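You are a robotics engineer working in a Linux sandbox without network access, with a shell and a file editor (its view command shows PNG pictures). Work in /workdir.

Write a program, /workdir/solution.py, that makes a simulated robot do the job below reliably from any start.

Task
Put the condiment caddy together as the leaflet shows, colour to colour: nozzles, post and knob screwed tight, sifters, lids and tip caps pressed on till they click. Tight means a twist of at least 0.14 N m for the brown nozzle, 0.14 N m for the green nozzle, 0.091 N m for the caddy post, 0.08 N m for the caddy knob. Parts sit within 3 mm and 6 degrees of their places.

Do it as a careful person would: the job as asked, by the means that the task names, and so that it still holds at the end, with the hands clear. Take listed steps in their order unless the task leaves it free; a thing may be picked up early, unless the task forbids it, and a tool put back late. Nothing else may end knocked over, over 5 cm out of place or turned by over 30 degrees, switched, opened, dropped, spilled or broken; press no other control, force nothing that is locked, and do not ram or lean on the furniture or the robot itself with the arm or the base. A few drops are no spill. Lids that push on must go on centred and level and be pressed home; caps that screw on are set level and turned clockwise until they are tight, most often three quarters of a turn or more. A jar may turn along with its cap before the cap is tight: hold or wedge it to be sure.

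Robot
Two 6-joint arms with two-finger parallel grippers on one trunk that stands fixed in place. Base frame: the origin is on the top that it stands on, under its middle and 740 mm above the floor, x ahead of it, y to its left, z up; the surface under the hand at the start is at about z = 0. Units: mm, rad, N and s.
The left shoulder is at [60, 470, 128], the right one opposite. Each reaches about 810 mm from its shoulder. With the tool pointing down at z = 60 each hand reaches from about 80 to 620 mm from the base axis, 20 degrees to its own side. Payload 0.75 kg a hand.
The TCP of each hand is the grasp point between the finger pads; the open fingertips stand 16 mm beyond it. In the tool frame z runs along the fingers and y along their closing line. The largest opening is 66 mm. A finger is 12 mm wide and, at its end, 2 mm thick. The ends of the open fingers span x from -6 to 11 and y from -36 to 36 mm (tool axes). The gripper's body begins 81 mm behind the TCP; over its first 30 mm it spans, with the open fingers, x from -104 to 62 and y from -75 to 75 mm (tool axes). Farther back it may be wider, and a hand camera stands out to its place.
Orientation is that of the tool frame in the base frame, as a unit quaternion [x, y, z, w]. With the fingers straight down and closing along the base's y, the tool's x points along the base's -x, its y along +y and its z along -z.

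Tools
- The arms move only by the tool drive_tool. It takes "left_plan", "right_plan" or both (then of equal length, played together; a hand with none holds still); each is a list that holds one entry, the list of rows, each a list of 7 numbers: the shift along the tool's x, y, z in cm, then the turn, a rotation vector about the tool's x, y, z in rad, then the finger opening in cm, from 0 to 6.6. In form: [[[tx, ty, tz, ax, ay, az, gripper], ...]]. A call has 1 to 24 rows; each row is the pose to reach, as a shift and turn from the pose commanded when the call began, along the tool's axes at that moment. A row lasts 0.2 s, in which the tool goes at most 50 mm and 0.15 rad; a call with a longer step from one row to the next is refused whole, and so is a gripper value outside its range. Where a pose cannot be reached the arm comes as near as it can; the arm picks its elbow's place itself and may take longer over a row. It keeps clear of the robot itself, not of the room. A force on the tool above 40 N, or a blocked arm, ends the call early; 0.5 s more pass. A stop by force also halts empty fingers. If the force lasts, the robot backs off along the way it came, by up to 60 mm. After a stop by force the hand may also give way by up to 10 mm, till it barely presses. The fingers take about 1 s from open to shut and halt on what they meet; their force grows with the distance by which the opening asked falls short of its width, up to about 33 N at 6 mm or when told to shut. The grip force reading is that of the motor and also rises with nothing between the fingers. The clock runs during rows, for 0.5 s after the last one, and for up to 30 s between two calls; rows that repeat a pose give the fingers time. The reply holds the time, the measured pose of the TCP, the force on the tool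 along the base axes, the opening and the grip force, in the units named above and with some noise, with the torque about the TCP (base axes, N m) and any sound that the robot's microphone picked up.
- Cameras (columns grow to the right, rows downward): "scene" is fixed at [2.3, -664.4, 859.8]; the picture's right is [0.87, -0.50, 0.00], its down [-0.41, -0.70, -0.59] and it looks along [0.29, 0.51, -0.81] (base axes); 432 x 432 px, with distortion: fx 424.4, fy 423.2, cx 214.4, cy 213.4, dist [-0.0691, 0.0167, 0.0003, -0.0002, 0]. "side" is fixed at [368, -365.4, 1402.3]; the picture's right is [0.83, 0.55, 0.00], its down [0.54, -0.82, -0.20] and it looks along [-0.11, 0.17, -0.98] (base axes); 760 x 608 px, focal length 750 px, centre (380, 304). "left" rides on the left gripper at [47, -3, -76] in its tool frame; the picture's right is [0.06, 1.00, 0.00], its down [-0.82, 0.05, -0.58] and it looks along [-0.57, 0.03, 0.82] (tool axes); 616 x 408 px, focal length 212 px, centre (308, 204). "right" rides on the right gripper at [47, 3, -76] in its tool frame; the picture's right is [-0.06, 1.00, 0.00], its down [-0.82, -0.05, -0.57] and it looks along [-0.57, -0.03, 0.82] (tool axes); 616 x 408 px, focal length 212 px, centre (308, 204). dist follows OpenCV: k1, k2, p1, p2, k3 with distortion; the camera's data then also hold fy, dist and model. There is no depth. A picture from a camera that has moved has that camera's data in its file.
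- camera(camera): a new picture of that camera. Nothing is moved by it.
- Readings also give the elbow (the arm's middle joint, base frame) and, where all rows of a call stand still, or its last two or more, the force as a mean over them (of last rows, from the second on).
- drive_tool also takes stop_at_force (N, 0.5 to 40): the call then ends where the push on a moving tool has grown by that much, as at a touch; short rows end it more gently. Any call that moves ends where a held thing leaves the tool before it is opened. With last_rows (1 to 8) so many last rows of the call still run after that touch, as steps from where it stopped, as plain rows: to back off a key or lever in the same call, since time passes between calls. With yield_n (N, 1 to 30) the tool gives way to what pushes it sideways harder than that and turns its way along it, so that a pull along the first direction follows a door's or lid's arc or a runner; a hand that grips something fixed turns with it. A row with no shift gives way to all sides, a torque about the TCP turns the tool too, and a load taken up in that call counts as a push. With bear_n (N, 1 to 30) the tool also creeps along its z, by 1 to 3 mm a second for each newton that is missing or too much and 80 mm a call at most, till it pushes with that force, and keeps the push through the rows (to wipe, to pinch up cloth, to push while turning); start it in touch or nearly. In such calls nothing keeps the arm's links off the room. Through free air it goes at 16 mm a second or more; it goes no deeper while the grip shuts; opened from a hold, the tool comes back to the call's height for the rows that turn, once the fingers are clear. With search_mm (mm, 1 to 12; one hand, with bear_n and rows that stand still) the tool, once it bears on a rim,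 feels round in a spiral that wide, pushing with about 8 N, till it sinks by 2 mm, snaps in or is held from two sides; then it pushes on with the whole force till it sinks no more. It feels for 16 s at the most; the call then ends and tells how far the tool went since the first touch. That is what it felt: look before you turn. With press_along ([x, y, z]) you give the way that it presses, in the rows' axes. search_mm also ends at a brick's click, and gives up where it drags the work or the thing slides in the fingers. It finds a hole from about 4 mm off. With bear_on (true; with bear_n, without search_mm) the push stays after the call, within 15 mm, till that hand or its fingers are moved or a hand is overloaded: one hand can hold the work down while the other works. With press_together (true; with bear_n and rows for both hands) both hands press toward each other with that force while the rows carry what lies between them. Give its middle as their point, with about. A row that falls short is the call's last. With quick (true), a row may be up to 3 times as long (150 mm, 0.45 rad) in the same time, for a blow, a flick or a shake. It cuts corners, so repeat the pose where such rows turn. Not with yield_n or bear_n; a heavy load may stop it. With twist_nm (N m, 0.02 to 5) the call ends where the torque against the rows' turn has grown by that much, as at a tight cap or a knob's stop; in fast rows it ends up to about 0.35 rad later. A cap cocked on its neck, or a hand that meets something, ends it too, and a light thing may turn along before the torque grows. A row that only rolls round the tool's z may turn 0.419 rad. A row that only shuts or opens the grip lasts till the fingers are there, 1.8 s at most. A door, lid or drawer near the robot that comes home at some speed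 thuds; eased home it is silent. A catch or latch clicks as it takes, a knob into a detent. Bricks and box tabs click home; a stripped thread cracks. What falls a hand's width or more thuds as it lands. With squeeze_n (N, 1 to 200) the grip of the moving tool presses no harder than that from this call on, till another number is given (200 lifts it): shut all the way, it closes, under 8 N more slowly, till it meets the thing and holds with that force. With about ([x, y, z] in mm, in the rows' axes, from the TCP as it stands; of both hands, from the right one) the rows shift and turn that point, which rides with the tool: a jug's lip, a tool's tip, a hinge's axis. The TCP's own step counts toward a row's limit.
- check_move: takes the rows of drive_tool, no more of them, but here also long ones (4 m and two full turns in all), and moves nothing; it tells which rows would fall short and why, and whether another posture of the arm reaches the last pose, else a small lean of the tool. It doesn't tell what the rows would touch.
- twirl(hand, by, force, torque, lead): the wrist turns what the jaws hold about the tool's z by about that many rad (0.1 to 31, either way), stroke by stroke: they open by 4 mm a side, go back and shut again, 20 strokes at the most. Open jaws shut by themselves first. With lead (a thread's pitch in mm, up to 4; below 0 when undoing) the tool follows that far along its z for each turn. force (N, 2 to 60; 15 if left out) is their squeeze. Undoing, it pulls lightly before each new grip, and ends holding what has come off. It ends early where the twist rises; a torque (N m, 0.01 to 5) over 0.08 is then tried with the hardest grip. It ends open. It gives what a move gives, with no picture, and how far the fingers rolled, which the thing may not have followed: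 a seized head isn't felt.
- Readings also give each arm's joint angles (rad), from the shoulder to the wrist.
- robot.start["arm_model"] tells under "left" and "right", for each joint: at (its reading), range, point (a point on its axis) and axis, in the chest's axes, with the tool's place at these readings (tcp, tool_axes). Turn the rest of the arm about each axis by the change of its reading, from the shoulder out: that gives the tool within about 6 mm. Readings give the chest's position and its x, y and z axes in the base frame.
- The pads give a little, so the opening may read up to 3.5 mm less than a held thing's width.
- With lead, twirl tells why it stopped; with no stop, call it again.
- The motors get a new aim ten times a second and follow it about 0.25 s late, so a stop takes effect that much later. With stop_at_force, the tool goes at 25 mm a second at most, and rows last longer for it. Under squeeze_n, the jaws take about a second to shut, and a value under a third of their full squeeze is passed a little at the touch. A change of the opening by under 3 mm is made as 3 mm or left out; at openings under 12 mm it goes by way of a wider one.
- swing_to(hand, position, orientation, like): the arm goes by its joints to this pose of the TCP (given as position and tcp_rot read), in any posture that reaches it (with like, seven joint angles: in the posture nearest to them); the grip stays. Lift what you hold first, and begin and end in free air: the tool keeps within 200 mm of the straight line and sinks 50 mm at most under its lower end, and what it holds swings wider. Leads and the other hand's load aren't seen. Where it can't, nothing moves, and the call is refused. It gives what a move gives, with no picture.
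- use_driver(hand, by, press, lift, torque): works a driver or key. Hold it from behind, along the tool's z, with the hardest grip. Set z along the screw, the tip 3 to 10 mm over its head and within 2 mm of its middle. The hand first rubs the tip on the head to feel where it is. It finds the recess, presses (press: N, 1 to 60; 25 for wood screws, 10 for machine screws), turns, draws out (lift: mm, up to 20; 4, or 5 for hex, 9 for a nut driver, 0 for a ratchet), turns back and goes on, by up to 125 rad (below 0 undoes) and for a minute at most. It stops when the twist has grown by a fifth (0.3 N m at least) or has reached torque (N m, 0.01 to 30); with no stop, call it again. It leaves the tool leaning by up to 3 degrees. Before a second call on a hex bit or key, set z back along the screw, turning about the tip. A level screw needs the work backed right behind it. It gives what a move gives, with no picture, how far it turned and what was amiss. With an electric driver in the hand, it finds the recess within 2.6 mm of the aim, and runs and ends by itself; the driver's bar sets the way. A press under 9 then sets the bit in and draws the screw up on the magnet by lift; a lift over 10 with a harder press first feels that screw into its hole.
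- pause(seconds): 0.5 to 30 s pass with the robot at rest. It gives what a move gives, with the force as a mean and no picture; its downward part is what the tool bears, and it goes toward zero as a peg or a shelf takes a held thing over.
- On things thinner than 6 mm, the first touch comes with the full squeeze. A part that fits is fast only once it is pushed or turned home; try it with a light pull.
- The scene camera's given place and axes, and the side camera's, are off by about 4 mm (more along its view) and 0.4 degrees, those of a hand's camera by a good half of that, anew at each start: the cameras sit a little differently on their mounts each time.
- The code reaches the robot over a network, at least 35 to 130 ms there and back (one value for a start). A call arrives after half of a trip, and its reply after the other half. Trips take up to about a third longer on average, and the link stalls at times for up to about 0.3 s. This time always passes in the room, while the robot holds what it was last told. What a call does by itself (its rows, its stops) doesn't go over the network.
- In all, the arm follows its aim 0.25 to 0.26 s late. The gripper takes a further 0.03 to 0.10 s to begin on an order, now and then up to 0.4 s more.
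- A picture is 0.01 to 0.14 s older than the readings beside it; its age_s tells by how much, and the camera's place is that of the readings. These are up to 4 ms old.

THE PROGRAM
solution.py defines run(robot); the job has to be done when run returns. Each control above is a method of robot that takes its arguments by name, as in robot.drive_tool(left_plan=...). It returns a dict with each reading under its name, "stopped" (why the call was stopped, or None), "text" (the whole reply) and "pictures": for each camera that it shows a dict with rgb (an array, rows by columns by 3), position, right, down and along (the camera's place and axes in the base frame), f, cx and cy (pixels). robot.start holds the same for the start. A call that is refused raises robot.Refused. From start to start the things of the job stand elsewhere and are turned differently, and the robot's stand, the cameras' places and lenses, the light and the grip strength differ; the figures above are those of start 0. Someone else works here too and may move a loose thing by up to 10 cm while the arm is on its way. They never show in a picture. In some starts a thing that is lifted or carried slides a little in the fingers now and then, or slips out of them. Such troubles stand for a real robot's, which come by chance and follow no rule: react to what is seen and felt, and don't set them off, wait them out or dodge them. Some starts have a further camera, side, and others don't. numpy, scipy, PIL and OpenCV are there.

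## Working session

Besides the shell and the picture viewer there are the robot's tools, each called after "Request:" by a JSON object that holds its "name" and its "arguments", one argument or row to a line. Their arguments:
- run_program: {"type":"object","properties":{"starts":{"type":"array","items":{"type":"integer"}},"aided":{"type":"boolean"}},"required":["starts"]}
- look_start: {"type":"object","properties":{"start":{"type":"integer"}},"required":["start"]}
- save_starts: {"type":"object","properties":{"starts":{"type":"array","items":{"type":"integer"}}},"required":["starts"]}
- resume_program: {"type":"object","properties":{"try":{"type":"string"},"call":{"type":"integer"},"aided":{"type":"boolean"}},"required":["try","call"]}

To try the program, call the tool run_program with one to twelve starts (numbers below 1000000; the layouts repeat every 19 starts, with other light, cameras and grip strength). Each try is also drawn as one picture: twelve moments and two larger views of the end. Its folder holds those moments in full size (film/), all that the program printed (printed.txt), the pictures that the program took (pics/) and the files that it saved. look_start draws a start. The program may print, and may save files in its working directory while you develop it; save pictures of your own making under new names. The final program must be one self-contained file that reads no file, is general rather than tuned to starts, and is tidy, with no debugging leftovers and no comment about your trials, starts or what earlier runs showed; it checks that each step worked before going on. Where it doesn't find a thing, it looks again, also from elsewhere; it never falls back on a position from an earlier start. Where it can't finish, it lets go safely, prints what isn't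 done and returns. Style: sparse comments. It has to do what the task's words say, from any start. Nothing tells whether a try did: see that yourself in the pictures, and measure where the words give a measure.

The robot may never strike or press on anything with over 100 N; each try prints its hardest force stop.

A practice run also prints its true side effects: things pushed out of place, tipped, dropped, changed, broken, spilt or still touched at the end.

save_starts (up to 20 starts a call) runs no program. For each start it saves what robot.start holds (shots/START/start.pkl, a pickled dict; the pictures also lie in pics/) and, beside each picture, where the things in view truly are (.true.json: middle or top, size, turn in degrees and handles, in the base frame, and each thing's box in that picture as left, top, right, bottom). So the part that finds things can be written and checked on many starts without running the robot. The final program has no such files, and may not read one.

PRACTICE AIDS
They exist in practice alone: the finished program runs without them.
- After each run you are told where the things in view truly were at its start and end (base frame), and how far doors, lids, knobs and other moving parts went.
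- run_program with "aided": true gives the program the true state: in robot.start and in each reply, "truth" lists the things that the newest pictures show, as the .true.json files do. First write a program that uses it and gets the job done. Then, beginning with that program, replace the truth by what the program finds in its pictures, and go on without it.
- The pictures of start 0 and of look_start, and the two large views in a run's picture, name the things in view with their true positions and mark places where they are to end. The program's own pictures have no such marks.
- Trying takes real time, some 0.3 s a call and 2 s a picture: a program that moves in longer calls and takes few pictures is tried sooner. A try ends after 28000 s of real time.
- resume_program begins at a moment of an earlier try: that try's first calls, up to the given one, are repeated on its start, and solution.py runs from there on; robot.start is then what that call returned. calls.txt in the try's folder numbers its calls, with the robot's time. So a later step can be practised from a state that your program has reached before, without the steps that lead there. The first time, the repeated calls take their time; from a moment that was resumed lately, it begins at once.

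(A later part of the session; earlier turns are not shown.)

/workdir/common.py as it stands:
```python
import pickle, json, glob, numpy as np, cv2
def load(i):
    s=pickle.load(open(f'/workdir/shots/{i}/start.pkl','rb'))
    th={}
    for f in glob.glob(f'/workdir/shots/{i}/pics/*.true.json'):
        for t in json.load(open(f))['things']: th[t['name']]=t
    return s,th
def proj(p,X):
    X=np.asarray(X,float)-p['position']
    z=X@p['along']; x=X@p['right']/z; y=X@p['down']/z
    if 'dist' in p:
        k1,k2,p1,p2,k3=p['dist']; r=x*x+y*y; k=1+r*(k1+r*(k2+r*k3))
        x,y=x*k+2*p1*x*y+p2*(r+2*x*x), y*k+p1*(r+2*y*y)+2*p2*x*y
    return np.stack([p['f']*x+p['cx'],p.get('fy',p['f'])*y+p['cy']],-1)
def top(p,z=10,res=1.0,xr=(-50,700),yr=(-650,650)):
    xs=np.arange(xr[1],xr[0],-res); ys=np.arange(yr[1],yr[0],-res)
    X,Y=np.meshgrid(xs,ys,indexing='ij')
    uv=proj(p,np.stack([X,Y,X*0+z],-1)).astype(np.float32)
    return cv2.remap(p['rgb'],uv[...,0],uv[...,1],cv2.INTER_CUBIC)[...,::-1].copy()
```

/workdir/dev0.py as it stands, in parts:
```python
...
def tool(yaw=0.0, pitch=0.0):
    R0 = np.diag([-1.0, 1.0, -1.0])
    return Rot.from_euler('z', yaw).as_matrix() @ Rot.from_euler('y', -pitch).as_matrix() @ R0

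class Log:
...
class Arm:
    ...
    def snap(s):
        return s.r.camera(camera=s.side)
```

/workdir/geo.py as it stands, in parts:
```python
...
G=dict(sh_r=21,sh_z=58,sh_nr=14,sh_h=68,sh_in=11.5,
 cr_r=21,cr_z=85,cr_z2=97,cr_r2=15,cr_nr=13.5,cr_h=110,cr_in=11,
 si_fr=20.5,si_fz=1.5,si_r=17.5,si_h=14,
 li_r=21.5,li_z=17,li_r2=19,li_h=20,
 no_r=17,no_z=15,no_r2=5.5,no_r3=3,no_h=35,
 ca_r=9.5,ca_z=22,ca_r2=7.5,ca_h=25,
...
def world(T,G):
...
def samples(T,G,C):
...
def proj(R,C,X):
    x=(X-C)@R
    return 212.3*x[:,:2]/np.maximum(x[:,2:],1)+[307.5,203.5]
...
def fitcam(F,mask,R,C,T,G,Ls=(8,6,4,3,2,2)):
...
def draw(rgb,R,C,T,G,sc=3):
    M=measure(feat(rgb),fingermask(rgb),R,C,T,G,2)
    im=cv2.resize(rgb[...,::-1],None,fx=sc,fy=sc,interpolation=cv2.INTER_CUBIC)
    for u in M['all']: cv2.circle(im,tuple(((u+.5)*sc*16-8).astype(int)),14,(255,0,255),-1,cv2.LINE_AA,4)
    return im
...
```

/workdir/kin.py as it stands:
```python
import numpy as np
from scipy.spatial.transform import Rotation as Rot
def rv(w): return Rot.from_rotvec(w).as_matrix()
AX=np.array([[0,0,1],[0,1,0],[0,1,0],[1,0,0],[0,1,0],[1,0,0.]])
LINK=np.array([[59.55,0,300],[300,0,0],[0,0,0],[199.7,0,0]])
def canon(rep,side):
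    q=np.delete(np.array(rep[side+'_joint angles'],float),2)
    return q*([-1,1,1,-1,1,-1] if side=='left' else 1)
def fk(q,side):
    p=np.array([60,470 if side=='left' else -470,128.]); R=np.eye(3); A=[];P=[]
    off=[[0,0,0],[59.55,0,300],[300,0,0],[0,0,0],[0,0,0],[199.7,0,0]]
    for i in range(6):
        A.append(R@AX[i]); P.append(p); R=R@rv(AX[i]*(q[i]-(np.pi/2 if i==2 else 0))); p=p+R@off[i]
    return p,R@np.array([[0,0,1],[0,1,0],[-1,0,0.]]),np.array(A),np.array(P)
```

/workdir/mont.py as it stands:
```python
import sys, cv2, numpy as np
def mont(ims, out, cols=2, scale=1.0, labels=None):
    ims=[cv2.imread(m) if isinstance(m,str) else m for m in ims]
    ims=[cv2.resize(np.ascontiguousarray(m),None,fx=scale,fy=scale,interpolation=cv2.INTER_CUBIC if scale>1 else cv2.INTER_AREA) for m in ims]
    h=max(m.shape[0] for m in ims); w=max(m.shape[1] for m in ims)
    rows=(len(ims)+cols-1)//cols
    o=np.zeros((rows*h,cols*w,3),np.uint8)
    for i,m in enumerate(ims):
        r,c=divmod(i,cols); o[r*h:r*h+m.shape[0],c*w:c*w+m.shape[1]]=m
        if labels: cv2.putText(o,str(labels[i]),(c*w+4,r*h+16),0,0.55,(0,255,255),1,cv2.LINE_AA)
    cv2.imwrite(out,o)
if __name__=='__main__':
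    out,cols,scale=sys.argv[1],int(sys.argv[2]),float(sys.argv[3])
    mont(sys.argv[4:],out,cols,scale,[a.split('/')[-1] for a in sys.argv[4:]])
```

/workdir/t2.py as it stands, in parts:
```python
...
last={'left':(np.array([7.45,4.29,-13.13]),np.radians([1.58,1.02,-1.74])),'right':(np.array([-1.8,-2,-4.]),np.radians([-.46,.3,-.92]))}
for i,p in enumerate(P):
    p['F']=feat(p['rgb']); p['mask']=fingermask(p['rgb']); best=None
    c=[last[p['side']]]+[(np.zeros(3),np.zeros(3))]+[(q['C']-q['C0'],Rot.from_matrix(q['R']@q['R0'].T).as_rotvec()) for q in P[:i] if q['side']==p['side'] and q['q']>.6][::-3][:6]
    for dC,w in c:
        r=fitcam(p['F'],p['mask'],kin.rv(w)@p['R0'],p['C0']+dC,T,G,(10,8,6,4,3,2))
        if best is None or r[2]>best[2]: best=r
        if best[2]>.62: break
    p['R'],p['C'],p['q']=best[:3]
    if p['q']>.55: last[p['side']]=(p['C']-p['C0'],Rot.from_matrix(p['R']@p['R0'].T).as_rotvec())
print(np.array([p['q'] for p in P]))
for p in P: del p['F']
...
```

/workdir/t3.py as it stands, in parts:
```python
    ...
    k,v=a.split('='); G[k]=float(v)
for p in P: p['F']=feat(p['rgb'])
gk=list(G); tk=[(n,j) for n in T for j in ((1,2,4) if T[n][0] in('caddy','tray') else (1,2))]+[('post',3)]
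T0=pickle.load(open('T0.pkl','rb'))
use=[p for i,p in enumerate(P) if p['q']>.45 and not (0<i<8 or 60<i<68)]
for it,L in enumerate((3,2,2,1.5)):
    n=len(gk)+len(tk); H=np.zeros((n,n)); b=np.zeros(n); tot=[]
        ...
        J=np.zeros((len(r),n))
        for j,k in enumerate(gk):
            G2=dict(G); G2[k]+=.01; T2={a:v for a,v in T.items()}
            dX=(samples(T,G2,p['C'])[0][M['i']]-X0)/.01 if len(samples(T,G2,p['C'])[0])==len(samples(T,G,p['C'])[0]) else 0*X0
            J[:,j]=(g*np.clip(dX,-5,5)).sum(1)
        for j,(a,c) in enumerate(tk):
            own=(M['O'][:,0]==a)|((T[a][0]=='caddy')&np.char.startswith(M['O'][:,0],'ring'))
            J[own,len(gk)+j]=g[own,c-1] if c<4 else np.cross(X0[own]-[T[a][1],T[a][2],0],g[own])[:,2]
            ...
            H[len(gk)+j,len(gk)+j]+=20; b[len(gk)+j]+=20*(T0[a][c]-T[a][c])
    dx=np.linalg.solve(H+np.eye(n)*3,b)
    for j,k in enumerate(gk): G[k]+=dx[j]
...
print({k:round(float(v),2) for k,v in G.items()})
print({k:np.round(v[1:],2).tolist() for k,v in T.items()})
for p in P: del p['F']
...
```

```bash
cd /workdir; python3 - <<'EOF'
import re
s=open('t3.py').read()
old=s[s.index("        for j,k in enumerate(gk):\n            G2"):s.index("        for j,(a,c) in enumerate(tk):\n            own")]
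new='''        Xa,_,Oa=samples(T,G,p['C'])
        for slot in range(7):
            ks=[v[slot] for v in groups.values() if len(v)>slot]; G2=dict(G)
            for k in ks: G2[k]+=.01
            dX=(samples(T,G2,p['C'])[0][M['i']]-X0)/.01; val=(g*np.clip(dX,-5,5)).sum(1)
            pre=np.array([PRE.get(o) for o in M['O'][:,0]])
            for k in ks:
                own=(pre==k[:2])|((k[:2]=='cd')&(pre=='rg')&False)
                J[own,gk.index(k)]=val[own]
'''
s=s.replace(old,new)
s=s.replace("T0=pickle","""groups={}
for k in gk: groups.setdefault(k[:2],[]).append(k)
groups['cd']+=groups.pop('st')
PRE={n:{'shaker':'sh','cruet':'cr','sifter':'si','lid':'li','nozzle':'no','cap':'ca','knob':'kn','post':'po','socket':'so','caddy':'cd','ring':'rg','tray':'tr'}[k] for n,k,_,_ in world(T,G)}
FIX=dict(sh_h=68,cr_h=110,li_h=20,no_h=35,ca_h=25,rg_h=32)
T0=pickle""").replace("own=(pre==k[:2])|((k[:2]=='cd')&(pre=='rg')&False)","own=pre==k[:2].replace('st','cd')")
s=s.replace("    dx=np.linalg.solve(H+","    for k,v in FIX.items():\n        j=gk.index(k); H[j,j]+=1e5; b[j]+=1e5*(v-G[k])\n    dx=np.linalg.solve(H+")
s=s.replace("+[('post',3)]","").replace("for p in P: p['F']","if T['post'][3]!=4: G['po_z']-=3.3; G['po_h']-=3.3; T['post'][3]=4\nfor p in P: p['F']")
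s=s.replace("(3,2,2,1.5)","(3,2,2,2,1.5,1.5)").replace("print({k:np.round(v[1:],2).tolist() for k,v in T.items()})","print(np.array([p['q'] for p in P]))")
s=s.replace("use=[p for","""for i,p in enumerate(P):
    if p['q']<.68:
        for q in [q for q in P if q['side']==p['side'] and q['q']>.72][::5]:
            r=fitcam(p['F'],p['mask'],q['R']@q['R0'].T@p['R0'],p['C0']+q['C']-q['C0'],T,G,(10,6,4,3,2))
            if r[2]>p['q']: p['R'],p['C'],p['q']=r[:3]
            if p['q']>.7: break
use=[p for""").replace("p['q']>.45","p['q']>.6")
open('t3.py','w').write(s)
EOF
time python3 t3.py; python3 -c "
from geo import *
from mont import mont
P,T=pickle.load(open('P0.pkl','rb')); G=pickle.load(open('G.pkl','rb'))
d=lambda i:draw(P[i]['rgb'],P[i]['R'],P[i]['C'],T,G,4)
mont([d(40)[200:1000,800:1700][::-1,::-1],d(103)[200:1000,800:1700][::-1,::-1],d(52)[:800,800:1700],d(94)[200:1000,800:1700][::-1,::-1]],'v/a.png',2)"
```

```text
0 0.2996102682459039 0.7961469413343789
1 0.26917458799718597 0.8172574013516041
2 0.2530361958401992 0.8257344811621191
3 0.24543123007457307 0.8283446081888225
4 0.23257910954490424 0.8377910515395722
5 0.2292710100757457 0.8378294715096319
{'sh_r': 20.39, 'sh_z': 57.6, 'sh_nr': 13.92, 'sh_h': 68.0, 'sh_in': 11.02, 'cr_r': 20.41, 'cr_z': 84.33, 'cr_z2': 97.72, 'cr_r2': 13.13, 'cr_nr': 12.11, 'cr_h': 110.0, 'cr_in': 11.54, 'si_fr': 20.77, 'si_fz': 0.26, 'si_r': 17.69, 'si_h': 12.79, 'li_r': 20.99, 'li_z': 16.6, 'li_r2': 18.18, 'li_h': 20.0, 'no_r': 16.79, 'no_z': 14.36, 'no_r2': 5.37, 'no_r3': 2.92, 'no_h': 35.0, 'ca_r': 9.17, 'ca_z': 19.81, 'ca_r2': 8.0, 'ca_h': 25.0, 'kn_r0': 11.13, 'kn_z1': 13.77, 'kn_r': 17.77, 'kn_z2': 25.6, 'kn_r3': 11.13, 'kn_h': 32.65, 'po_r': 7.41, 'po_z': 145.11, 'po_r2': 2.92, 'po_h': 155.81, 'so_r': 11.88, 'so_h': 32.11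, 'so_in': 8.07, 'cd_r': 91.79, 'cd_z': 15.43, 'rg_c': 59.95, 'rg_o': 25.92, 'rg_i': 22.82, 'rg_h': 32.0, 'st_r': 2.66, 'st_h': 25.11, 'tr_a': 117.85, 'tr_b': 150.34, 'tr_c': 24.64, 'tr_z': 11.14, 'tr_w': 2.73}
[0.86 0.71 0.69 0.71 0.69 0.69 0.81 0.7  0.83 0.87 0.82 0.83 0.85 0.85 0.84 0.86 0.87 0.86 0.86 0.87 0.83 0.84 0.8  0.9  0.81 0.85 0.83 0.84 0.87 0.82 0.88 0.84 0.91 0.85 0.87 0.85 0.89 0.87 0.84
 0.9  0.87 0.83 0.85 0.85 0.82 0.85 0.87 0.87 0.9  0.89 0.88 0.9  0.9  0.91 0.86 0.92 0.89 0.91 0.87 0.87 0.84 0.83 0.82 0.83 0.84 0.85 0.68 0.82 0.77 0.83 0.84 0.81 0.78 0.78 0.82 0.84 0.78 0.73
 0.83 0.84 0.76 0.81 0.8  0.79 0.83 0.8  0.78 0.79 0.75 0.86 0.77 0.81 0.83 0.84 0.37 0.76 0.8  0.43 0.7  0.82 0.41 0.77 0.84 0.45 0.81 0.85]
real	0m47.991s
user	1m27.276s
sys	0m0.622s
```

View /workdir/v/a.png

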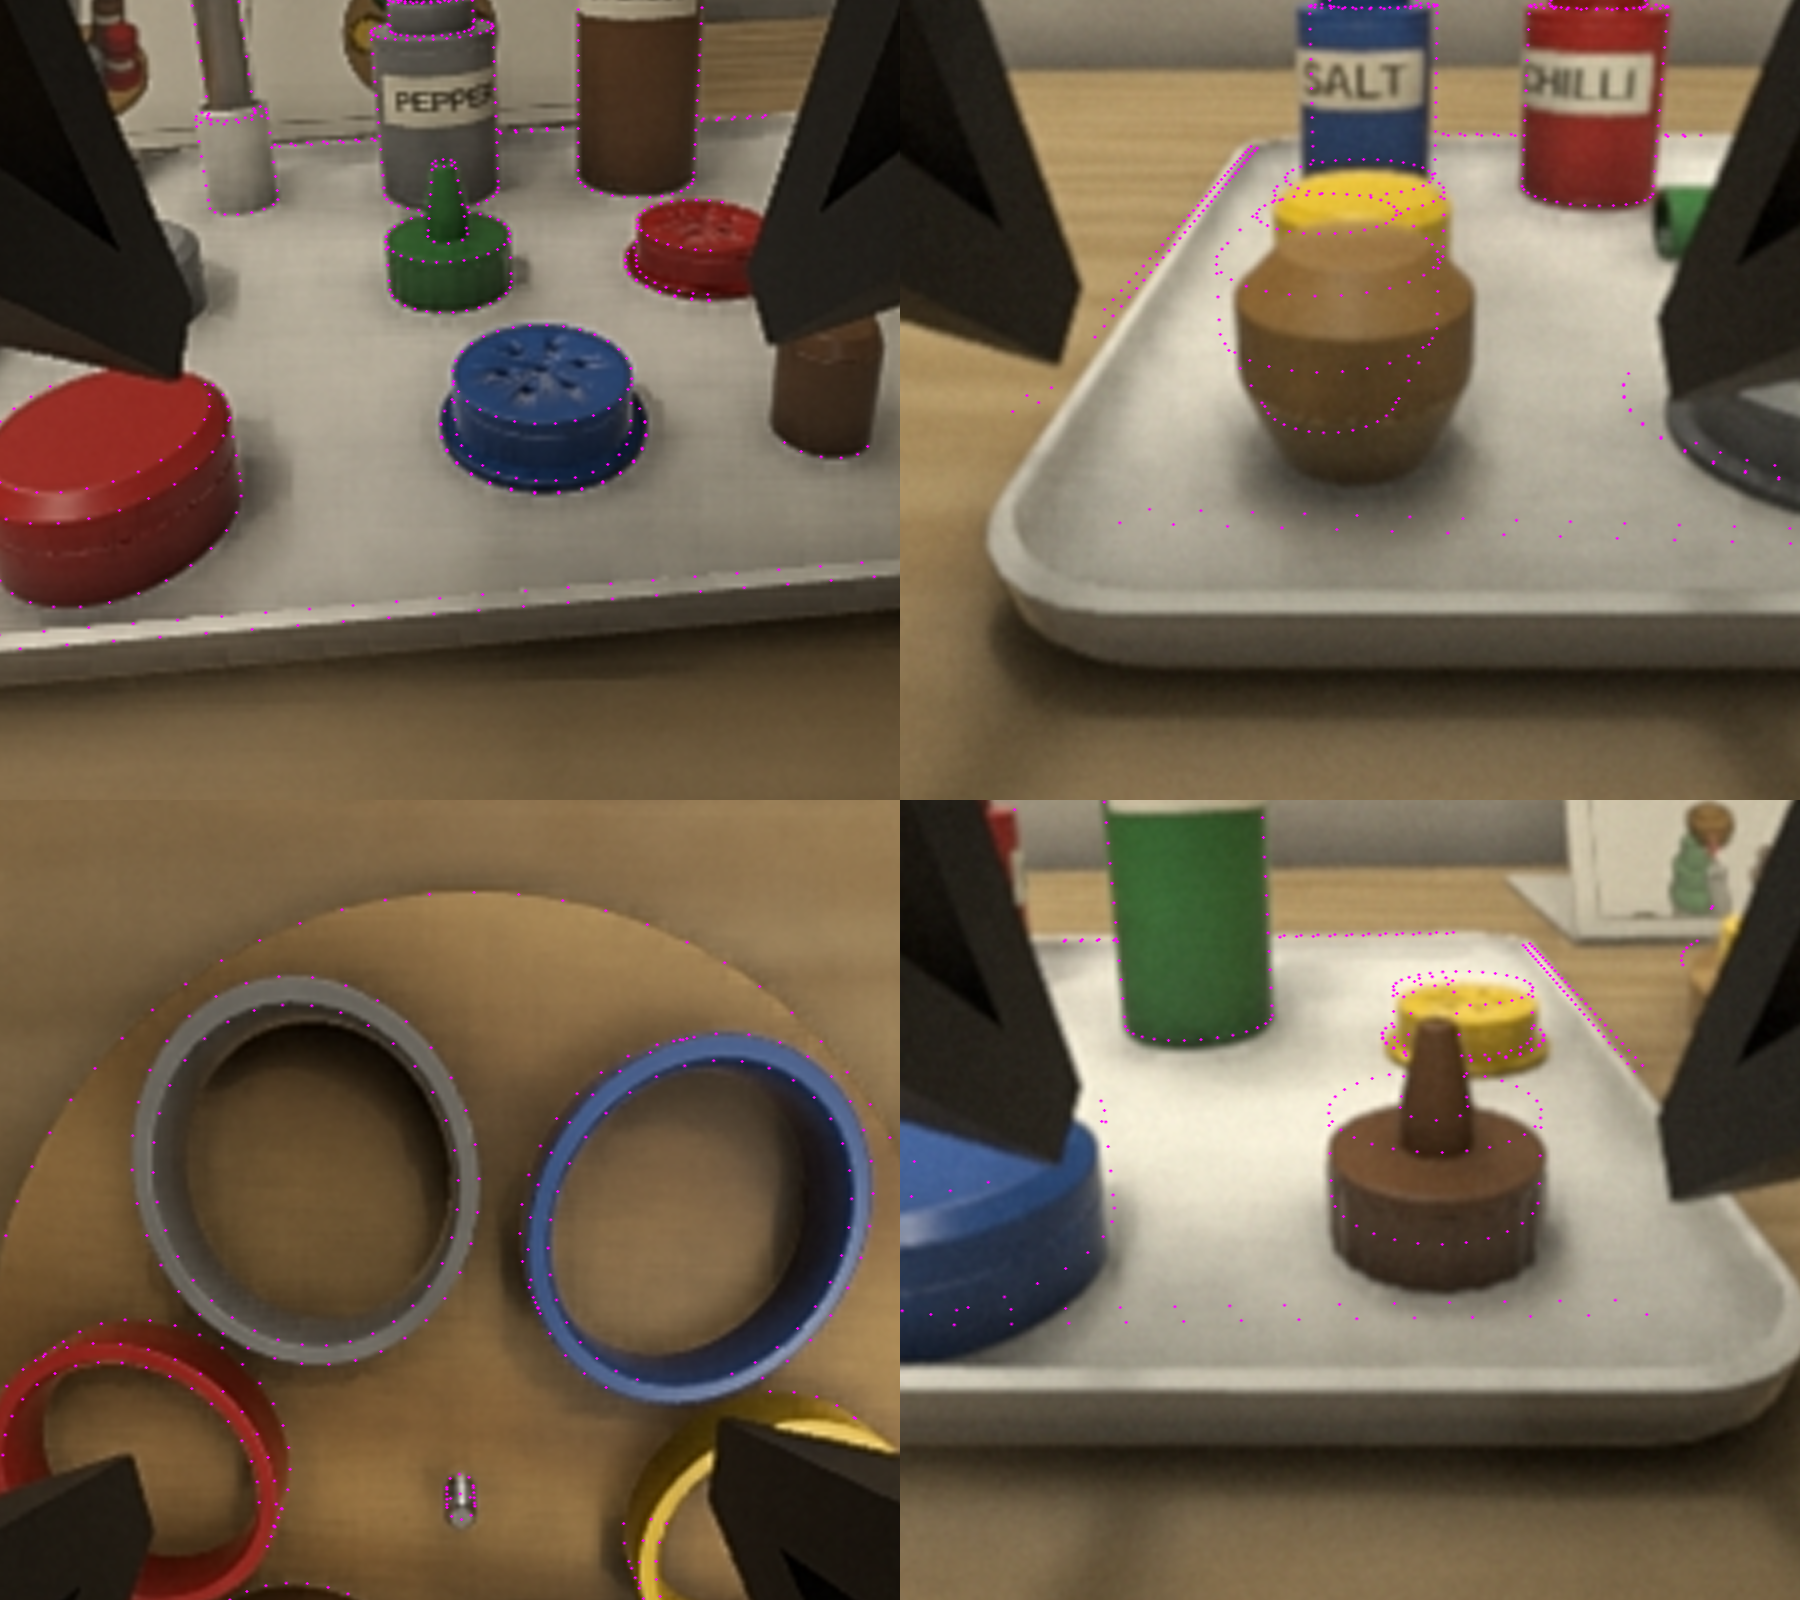

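```bash
cd /workdir; cat > t4.py <<'EOF'
from geo import *
import kin
P,T=pickle.load(open('P0.pkl','rb'))
for side in ('right','left'):
    Q=[p for p in P if p['side']==side and p['q']>.75]
    M=[]
    for p in Q:
        q=kin.canon(p['rep'],side); x,R,A,O=kin.fk(q,side); Rr=Rot.from_quat(p['rep'][side+'_tcp_rot']).as_matrix()
        M.append(np.r_[Rr.T@(p['C0']-p['rep'][side+'_position']),x-p['rep'][side+'_position'],np.degrees(Rot.from_matrix(R@Rr.T).as_rotvec())])
    print(side,np.mean(M,0),np.std(M,0))
    for p in Q[::2]:
        q=kin.canon(p['rep'],side); x,R,A,O=kin.fk(q,side)
        J=np.vstack([np.cross(A,p['C0']-O).T,A.T]); w=Rot.from_matrix(p['R']@p['R0'].T).as_rotvec()
        dt=p['C']+p['R']@p['R0'].T@(x-p['C0'])-x
        print(q, '|tcp',dt.round(1),np.degrees(w).round(1),'|dq',np.degrees(np.linalg.solve(J,np.r_[p['C']-p['C0'],w])))
EOF
python3 t4.py
```

```text
right [ 47.38   2.94 -74.39  -0.05  -0.01  -0.02  -0.01   0.04   0.04] [0.32 0.26 0.21 0.2  0.27 0.25 0.06 0.06 0.06]
[ 1.04 -0.1   1.82  0.07  1.43  1.49] |tcp [ 4.5 -4.6 -1.3] [-1.1  0.4 -0.8] |dq [-0.97  0.44 -0.23 -0.22  0.97 -0.12]
[ 1.23  0.21  1.33 -0.01  1.61  0.33] |tcp [ 4.4 -4.4 -0.6] [-1.3  0.1 -0.9] |dq [-0.59  0.34 -0.35 -0.37  1.25  0.3 ]
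[ 0.14 -0.23  1.82 -0.04  1.51  0.84] |tcp [ 2.  -1.6 -1.5] [-0.5  1.1 -0.9] |dq [-0.1   1.16 -0.84 -0.4   0.93  0.8 ]
[ 0.04 -0.22  1.82  0.03  1.56  0.47] |tcp [ 1.2 -0.6 -1.6] [-0.6  1.3 -0.9] |dq [ 0.22  1.08 -0.73 -0.52  0.95  1.12]
[ 0.78  0.4   1.02 -0.01  1.74 -0.39] |tcp [ 1.6 -2.8 -0.6] [-1.4  0.5 -1. ] |dq [-0.09  0.93 -1.33 -0.7   1.73  0.82]
[ 0.12 -0.24  1.8   0.01  1.51  0.09] |tcp [ 1.4 -0.9 -1.7] [-0.6  1.3 -0.9] |dq [ 0.15  1.16 -0.85 -0.54  1.09  1.07]
[ 0.23 -0.68  2.12  0.03  1.67 -1.13] |tcp [ 0.7 -2.4 -2.1] [-1.1  1.1 -0.9] |dq [ 0.16  0.89 -0.1  -0.85  0.52  1.01]
[ 0.7  -0.44  2.02  0.07  1.5  -0.8 ] |tcp [ 2.3 -3.8 -2. ] [-1.4  0.8 -0.8] |dq [-0.59  0.86 -0.36 -0.57  1.    0.32]
[ 0.98 -0.3   1.93  0.    1.49 -0.2 ] |tcp [ 3.5 -4.2 -1.7] [-1.4  0.4 -0.9] |dq [-0.78  0.63 -0.26 -0.45  1.01  0.09]
[ 0.79 -0.34  1.94  0.    1.55  0.03] |tcp [ 2.9 -3.8 -1.3] [-1.3  0.7 -0.9] |dq [-0.71  0.84 -0.45 -0.46  1.05  0.21]
[0.81 0.26 1.26 0.01 1.7  0.12] |tcp [ 2.4 -3.6 -0.8] [-1.3  0.5 -0.9] |dq [-0.34  0.73 -0.83 -0.51  1.38  0.57]
[0.81 0.08 1.5  0.07 1.64 0.76] |tcp [ 3.3 -3.6 -1. ] [-1.3  0.7 -0.8] |dq [-0.56  0.84 -0.82 -0.36  1.34  0.36]
[ 0.8   0.45  1.02 -0.01  1.67  1.28] |tcp [ 3.3 -3.5 -0.6] [-1.   0.5 -1. ] |dq [-0.45  0.87 -1.29 -0.3   1.47  0.51]
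[-0.82 -1.01  2.92  0.58  0.9  -1.11] |tcp [ 3.4  4.1 -3.7] [1.  1.4 0.1] |dq [ 5.81  1.99 -0.2  -2.03 -3.14  5.8 ]
[-0.21 -0.39  2.29  0.01  1.31 -0.21] |tcp [ 0.2  0.6 -1.3] [-0.5  1.6 -0.7] |dq [ 0.82  1.14 -0.58 -0.74  0.85  1.77]
[ 0.12 -0.54  2.54 -0.02  0.89  0.13] |tcp [ 1.  -0.8 -2.4] [-0.4  1.3 -0.6] |dq [ 0.13  1.47 -0.65 -0.51  0.56  0.97]
[ 1.15 -0.76  2.83 -0.71  0.91  1.55] |tcp [ 6.9 -4.1 -0.9] [-0.3 -0.  -0.9] |dq [-3.87  0.69 -0.05 -0.28 -1.92 -2.18]
[ 0.39 -0.35  2.25  0.03  1.29  0.38] |tcp [ 1.2 -2.5 -1.5] [-1.   1.1 -0.7] |dq [-0.3   1.11 -0.59 -0.48  0.84  0.57]
[ 0.74 -0.32  2.37 -0.2   0.92  0.85] |tcp [ 3.3 -3.6 -1.8] [-0.7  0.7 -0.7] |dq [-1.06  0.92 -0.54  0.1   0.6  -0.49]
[0.84 0.3  1.08 0.04 1.79 0.85] |tcp [ 3.3 -3.4 -0.7] [-1.2  0.5 -1. ] |dq [-0.45  0.87 -1.15 -0.37  1.48  0.52]
[0.85 0.29 1.37 0.04 1.52 0.85] |tcp [ 3.1 -3.6 -0.9] [-1.2  0.5 -0.8] |dq [-0.44  0.73 -0.89 -0.39  1.36  0.45]
[0.85 0.3  1.51 0.04 1.36 0.84] |tcp [ 3.  -3.4 -0.9] [-1.2  0.5 -0.7] |dq [-0.41  0.7  -0.87 -0.43  1.34  0.47]
[0.86 0.33 1.57 0.04 1.27 0.84] |tcp [ 2.6 -3.5 -1. ] [-1.2  0.4 -0.6] |dq [-0.36  0.63 -0.77 -0.48  1.32  0.49]
[0.86 0.34 1.6  0.05 1.22 0.83] |tcp [ 2.5 -3.6 -0.6] [-1.2  0.4 -0.6] |dq [-0.36  0.56 -0.74 -0.48  1.33  0.48]
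[0.86 0.32 1.52 0.04 1.35 0.84] |tcp [ 2.9 -3.5 -0.8] [-1.2  0.4 -0.7] |dq [-0.39  0.65 -0.79 -0.46  1.31  0.51]
[0.85 0.3  1.08 0.04 1.79 0.85] |tcp [ 3.4 -3.4 -0.6] [-1.2  0.5 -1. ] |dq [-0.45  0.87 -1.15 -0.4   1.49  0.53]
[ 0.26 -0.31  1.71  0.03  1.79  0.26] |tcp [ 2.  -1.6 -1.3] [-0.9  1.3 -1. ] |dq [-0.06  1.16 -0.73 -0.51  1.01  0.86]
[ 0.26 -0.31  1.71  0.03  1.79  0.26] |tcp [ 1.5 -2.1 -2.5] [-0.8  1.2 -1. ] |dq [-0.19  0.95 -0.32 -0.45  0.73  0.72]
[ 0.26 -0.31  1.71  0.03  1.8   0.26] |tcp [ 1.8 -2.1 -2.2] [-0.8  1.3 -1. ] |dq [-0.22  1.07 -0.47 -0.45  0.83  0.7 ]
[ 0.26 -0.31  1.71  0.03  1.79  0.26] |tcp [ 1.8 -1.9 -2.2] [-0.8  1.2 -1. ] |dq [-0.17  1.04 -0.45 -0.47  0.79  0.74]
left [ 46.49  -3.   -76.45  -0.07   0.02  -0.02   0.02   0.06  -0.03] [0.26 0.36 0.15 0.33 0.26 0.34 0.08 0.05 0.08]
[-0.35 -0.51  1.95 -0.01  1.7  -0.36] |tcp [ 5.1  5.  -5.5] [ 2.5  1.1 -1.7] |dq [-0.14  1.72 -0.13  2.    0.38  1.83]
[-1.15  0.27  1.22 -0.02  1.66 -1.52] |tcp [ 8.6  7.2 -6.8] [ 2.9 -0.7 -1.7] |dq [ 0.59  0.98 -0.14  1.81  1.52  2.44]
[-1.09  0.21  1.42 -0.03  1.51 -1.91] |tcp [ 7.2  9.1 -7. ] [ 2.8 -0.5 -2. ] |dq [0.61 0.69 0.34 1.77 1.26 2.47]
[-1.04  0.34  1.23 -0.    1.6  -0.35] |tcp [ 7.5  3.6 -6.8] [ 2.9 -0.4 -1.8] |dq [ 0.2   1.88 -1.49  1.91  1.9   2.02]
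[-1.16  0.11  1.41 -0.03  1.61 -1.89] |tcp [ 8.1  8.7 -7.1] [ 2.8 -0.8 -1.8] |dq [0.68 0.58 0.56 1.79 1.2  2.53]
[-1.03  0.29  1.21  0.01  1.64 -0.52] |tcp [ 7.9  3.9 -6.8] [ 3.  -0.4 -1.7] |dq [ 0.3   1.85 -1.42  1.85  1.91  2.17]
[-1.18  0.45  0.98  0.08  1.65 -0.83] |tcp [ 9.   4.1 -7.1] [ 3.1 -0.8 -1.5] |dq [ 0.41  1.81 -1.57  1.84  2.09  2.31]
[-1.06  0.39  1.13  0.07  1.64 -1.62] |tcp [ 7.9  7.7 -5.9] [ 2.9 -0.3 -1.7] |dq [ 0.57  1.09 -0.49  1.75  1.62  2.43]
[-0.97  0.31  1.21 -0.01  1.68 -0.15] |tcp [ 6.3  3.1 -6.7] [ 2.9 -0.3 -1.8] |dq [-0.03  1.86 -1.41  2.04  1.78  1.86]
[-0.84  0.31  1.2  -0.    1.59  0.04] |tcp [ 5.7  1.9 -6.8] [ 3.  -0.1 -1.8] |dq [-0.2   2.13 -1.93  2.01  1.97  1.66]
[-1.13  0.21  1.39  0.07  1.55 -1.45] |tcp [ 9.2  7.5 -6. ] [ 3.  -0.5 -1.8] |dq [ 0.77  1.1  -0.3   1.7   1.49  2.61]
[-0.77  0.44  1.03 -0.02  1.7  -0.64] |tcp [ 6.1  4.4 -6. ] [ 2.8  0.2 -1.7] |dq [ 0.08  2.02 -2.07  1.93  2.18  1.98]
[-0.9   0.43  1.03  0.05  1.69 -1.68] |tcp [ 5.9  7.4 -5.8] [ 2.9 -0.  -1.6] |dq [ 0.35  1.19 -0.71  1.85  1.69  2.26]
[-1.19  0.45  1.48  0.32  1.12 -1.32] |tcp [10.4  6.2 -4.9] [ 3.2 -0.9 -1.8] |dq [ 0.73  1.31 -0.96  1.69  1.63  2.56]
[-1.04  0.28  1.59  0.01  1.27 -1.04] |tcp [ 8.2  7.  -6.6] [ 2.9 -0.4 -2.3] |dq [ 0.59  1.47 -0.85  1.86  1.65  2.36]
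[-0.94  0.1   1.85 -0.    1.19 -0.93] |tcp [ 7.7  7.  -6.4] [ 2.9 -0.1 -2.4] |dq [ 0.63  1.64 -0.85  1.93  1.49  2.33]
[-0.82 -0.06  2.04 -0.    1.15 -0.81] |tcp [ 6.7  7.1 -6.2] [ 2.9  0.2 -2.5] |dq [ 0.63  1.75 -0.73  1.95  1.2   2.34]
```

```bash
cd /workdir; cat > t5.py <<'EOF'
from geo import *
import kin
P,T=pickle.load(open('P0.pkl','rb'))
def skew(v): return np.array([[0,-v[2],v[1]],[v[2],0,-v[0]],[-v[1],v[0],0]])
for side in ('right','left'):
  for opt in ('om','oms','omsb','omsbB'):
    Q=[p for p in P if p['side']==side]; AA=[];Y=[]; qp=None
    for p in Q:
        q=kin.canon(p['rep'],side); x,R,A,O=kin.fk(q,side); d=np.zeros(6) if qp is None else np.tanh((q-qp)/.01); qp=q
        if p['q']<.76: continue
        J=np.vstack([np.cross(A,x-O).T,A.T]); w=Rot.from_matrix(p['R']@p['R0'].T).as_rotvec()
        dt=p['C']+p['R']@p['R0'].T@(x-p['C0'])-x
        Mt=np.block([[R,-skew(x-p['C0'])@R],[np.zeros((3,3)),R]])
        m=[(O[2]+O[1])/2,(O[2]+O[4])/2,(O[4]+x)/2]; wt=[.8,.9,.9]
        tau=[sum(wt[k]*9.81e-3*A[i]@np.cross(m[k]-O[i],[0,0,-1]) for k in range(3) if k>=(0,0,1,2,2,3)[i]) for i in range(6)]
        cols=[J*np.pi/180,Mt*([1]*3+[np.pi/180]*3)]; pr=[2]*6+[2]*3+[.3]*3
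        if 's' in opt: cols.append((J*tau)[:,1:5]*np.pi/180); pr+=[1]*4
        if 'b' in opt: cols.append(J*d*np.pi/180); pr+=[.5]*6
        if 'B' in opt: cols.append(np.block([[np.eye(3),-skew(x-O[0])],[np.zeros((3,3)),np.eye(3)]])*([1]*3+[np.pi/180]*3)); pr+=[2]*3+[.3]*3
        W=np.array([1]*3+[300]*3); AA.append(np.hstack(cols)*W[:,None]); Y.append(np.r_[dt,w]*W)
    A=np.vstack(AA);y=np.concatenate(Y)
    c=np.linalg.solve(A.T@A/.25+np.diag(1/np.square(pr)),A.T@y/.25); r=(y-A@c).reshape(-1,6)/W
    print(side,opt,r[:,:3].std(0),np.degrees(r[:,3:]).std(0),'\n   ',c)
EOF
python3 t5.py
```

```text
right om [0.94 1.4  1.09] [0.11 0.09 0.03] 
    [-0.25  0.16 -0.26 -0.64  1.06  0.69 -2.61  0.57  1.67 -0.1   0.4  -0.03]
right oms [0.79 1.4  0.68] [0.14 0.08 0.04] 
    [-0.27  0.6  -0.5  -0.62  1.09  0.65 -2.09  0.53  1.74 -0.07  0.34 -0.02 -0.06  0.03 -0.03 -0.56]
right omsb [0.78 1.36 0.67] [0.14 0.08 0.06] 
    [-0.26  0.6  -0.55 -0.62  1.07  0.66 -2.13  0.48  1.64 -0.07  0.35 -0.01 -0.06  0.05 -0.08 -0.56 -0.06  0.01  0.01 -0.    0.02 -0.  ]
right omsbB [0.2  0.17 0.29] [0.04 0.07 0.02] 
    [ 0.22 -0.24  0.41 -0.66  0.92  1.12 -0.78  0.68  1.66 -0.07  0.22  0.01 -0.01 -0.01  0.17 -0.05 -0.01 -0.01 -0.    0.01 -0.   -0.    5.38 -0.18  1.45 -0.01  0.15  0.  ]
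left om [0.47 1.04 0.79] [0.09 0.11 0.04] 
    [-0.01  0.72 -0.29  1.78  1.63  1.79 -5.1  -0.66  2.91 -0.21  0.05  0.05]
left oms [0.42 1.02 0.62] [0.1  0.13 0.04] 
    [ 0.    0.97 -0.1   1.76  1.63  1.8  -4.99 -0.56  2.76 -0.22  0.02  0.05 -0.03 -0.06 -0.12 -0.92]
left omsb [0.42 1.01 0.62] [0.1  0.12 0.05] 
    [-0.    0.93  0.05  1.76  1.62  1.79 -5.03 -0.57  2.73 -0.21  0.03  0.05 -0.03 -0.09 -0.34 -0.9   0.   -0.02  0.01 -0.05  0.   -0.03]
left omsbB [0.28 0.24 0.25] [0.06 0.07 0.03] 
    [-0.48 -0.09  0.67  1.56  1.62  1.33 -4.01  0.    3.07 -0.11  0.08  0.04  0.01 -0.05 -0.18 -0.17  0.   -0.01 -0.   -0.03 -0.   -0.    6.88 -0.89 -0.64  0.26 -0.19 -0.01]
```

```bash
cd /workdir; cat > t6.py <<'EOF'
from geo import *
from common import load
from scipy.optimize import least_squares
from mont import mont
P,T=pickle.load(open('P0.pkl','rb'))
MT={'left':(np.array([46.9,-2.8,-76.3]),np.array([[.06,.9982,0],[-.8165,.0491,-.5752],[-.5742,.0344,.818]]).T),'right':(np.array([47.2,2.7,-74.5]),np.array([[-.06,.9982,0],[-.8165,-.0491,-.5752],[-.5742,-.0344,.818]]).T)}
D=[]
for i in range(19):
    s,_=load(i)
    for k,side in enumerate(('left','right')): D.append((2*i+k,side,66,s['pictures'][side]['rgb']))
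for i in list(range(1,6))+list(range(61,66)):
    p=P[i]; D.append((int(p['side']=='right'),p['side'],p['rep'][p['side']+'_gripper_width'],p['rgb']))
V=np.array([[15,18,-24],[6,0,16],[-6,0,16],[-12,1.5,-24.]])
def pts(V,w,side,d):
    t=np.linspace(.08,.92,14)[:,None]; X=[];E=[]
    for sg in (-1,1):
        W=(V+[0,w/2,0])*[1,sg,1]
        for a,b in zip(W[:-1],W[1:]): X.append(a+t*(b-a)); E.append((b-a)*sg+0*t)
    X,E=np.vstack(X),np.vstack(E); C,R=MT[side]; R=Rot.from_rotvec(d[3:]/100).as_matrix()@R
    u=proj(R,C+d[:3],X); e=proj(R,C+d[:3],X+E*1e-3)-u; e/=np.linalg.norm(e,axis=1,keepdims=True)
    return u,np.c_[-e[:,1],e[:,0]]
d=np.zeros((38,6))
F=[cv2.GaussianBlur(x[3].astype(np.float32).mean(2),(0,0),.6) for x in D]
for L in (20,12,6,3,2):
    M=[]
    for (k,side,w,rgb),f in zip(D,F):
        u,n=pts(V,w,side,d[k]); s=np.arange(-L,L+.1,.25)
        p=cv2.remap(f,(u[:,None]+n[:,None]*s[:,None]).astype(np.float32),None,cv2.INTER_CUBIC)
        g=(p[:,4:]-p[:,:-4]); g=g/(p[:,4:]+p[:,:-4]+20) if L>5 else g; j=g.argmax(1); M.append(u+n*s[2:-2][j][:,None])
    def unpack(x):
        W=x[:12].reshape(4,3).copy(); W[0,2]=W[3,2]=-24
        return W,x[12:].reshape(38,6)
    def res(x):
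        W,dd=unpack(x); r=[]
        for (k,side,w,rgb),m in zip(D,M):
            u,n=pts(W,w,side,dd[k]); r.append(((m-u)*n).sum(1))
        return np.r_[np.concatenate(r),(dd/[2,2,2,.4,.4,.4]).ravel()*.5,(W-V).ravel()*.02]
    r=least_squares(res,np.r_[V.ravel(),d.ravel()],loss='soft_l1',f_scale=.5,max_nfev=8); V,d=unpack(r.x)
    print(L,np.median(abs(r.fun)),V.ravel())
print(d[::2].mean(0),d[::2].std(0),d[1::2].mean(0),d[1::2].std(0)); print(d[:2])
ims=[]
for j in (0,1,13,44,46):
    k,side,w,rgb=D[j]; im=cv2.resize((255*(rgb[...,::-1]/255)**.6).astype(np.uint8),None,fx=3,fy=3)
    for u in pts(V,w,side,d[k])[0]: cv2.circle(im,tuple((u*3+1).astype(int)),2,(255,0,255),-1)
    ims.append(im[400:900,400:1400])
mont(ims[1:],'v/a.png',2,.9)
EOF
time OMP_NUM_THREADS=1 python3 t6.py
cat > solution.py <<'EOF'
import sys; sys.path.insert(0,'/workdir')
from dev0 import *
import dev0
dev0.print = lambda *a: None
def run(robot):
    robot = Log(robot)
    R, L = Arm(robot, 'right'), Arm(robot, 'left')
    c = np.array([t for t in robot.start['truth'] if 'caddy' in t['name']][0]['centre'])
    def both(f):
        plans = {}; n = 1; mv = []
        for A, sg in ((R, -1), (L, 1)):
            p, M = f(sg); p = np.array(p, float)
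            d = A.R.T @ (p - A.p); w = Rot.from_matrix(A.R.T @ M).as_rotvec()
            n = max(n, int(max(np.linalg.norm(d) / 45, np.linalg.norm(w) / 0.145)) + 1); mv.append((A, d, w)); A.p, A.R = p, M
        for A, d, w in mv:
            rows = [[*map(float, d * min(k, n) / n / 10), *map(float, w * min(k, n) / n), 6.6] for k in range(1, n + 2)]
            plans[A.side + '_plan'] = [rows]
        robot.drive_tool(**plans); R.snap(); L.snap()
    both(lambda s: ([240, s * 180, 290], tool()))
    both(lambda s: ([310, s * 190, 240], tool(-s * 0.9)))
    both(lambda s: ([340, c[1] * .7 + s * 340, 260], tool(-s * 1.3)))
    both(lambda s: ([270, c[1] * .7 + s * 290, 260], tool()))
    both(lambda s: ([385, c[1] * .7 + s * 290, 250], tool()))
    both(lambda s: ([330, c[1] * .7 + s * 290, 250], tool(s * 1.1)))
EOF
```

```text
20 0.9454407744002771 [ 16.4   18.5  -24.     8.13  -0.93  17.43  -5.13   1.48  16.02 -12.81   2.61 -24.  ]
12 0.25955590390099936 [ 16.29  18.62 -24.     7.94   0.17  17.1   -2.43   0.41  16.29 -15.65   3.77 -24.  ]
6 0.17541462137791747 [ 16.3   18.68 -24.     8.08   0.27  16.79  -1.89   0.15  16.48 -16.33   4.11 -24.  ]
3 0.13499231428210257 [ 15.98  21.34 -24.     8.79   0.05  16.72  -1.23  -0.16  16.27 -16.76   4.3  -24.  ]
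2 0.09268251027853591 [ 16.01  21.18 -24.     8.76   0.06  16.76  -1.23  -0.17  16.23 -16.66   4.25 -24.  ]
[ 0.43 -0.93  1.32 -0.52  0.02 -0.38] [2.18 2.48 2.37 0.62 0.32 0.56] [-0.35  0.34 -1.5   0.27  0.34  0.15] [2.25 1.46 2.72 0.39 0.44 0.23]
[[-3.48 -0.73  5.86 -0.61 -0.09 -0.27]
 [-0.78  0.86  1.45  0.04  0.2   0.31]]
real	0m40.255s
user	0m37.822s
sys	0m0.400s
```

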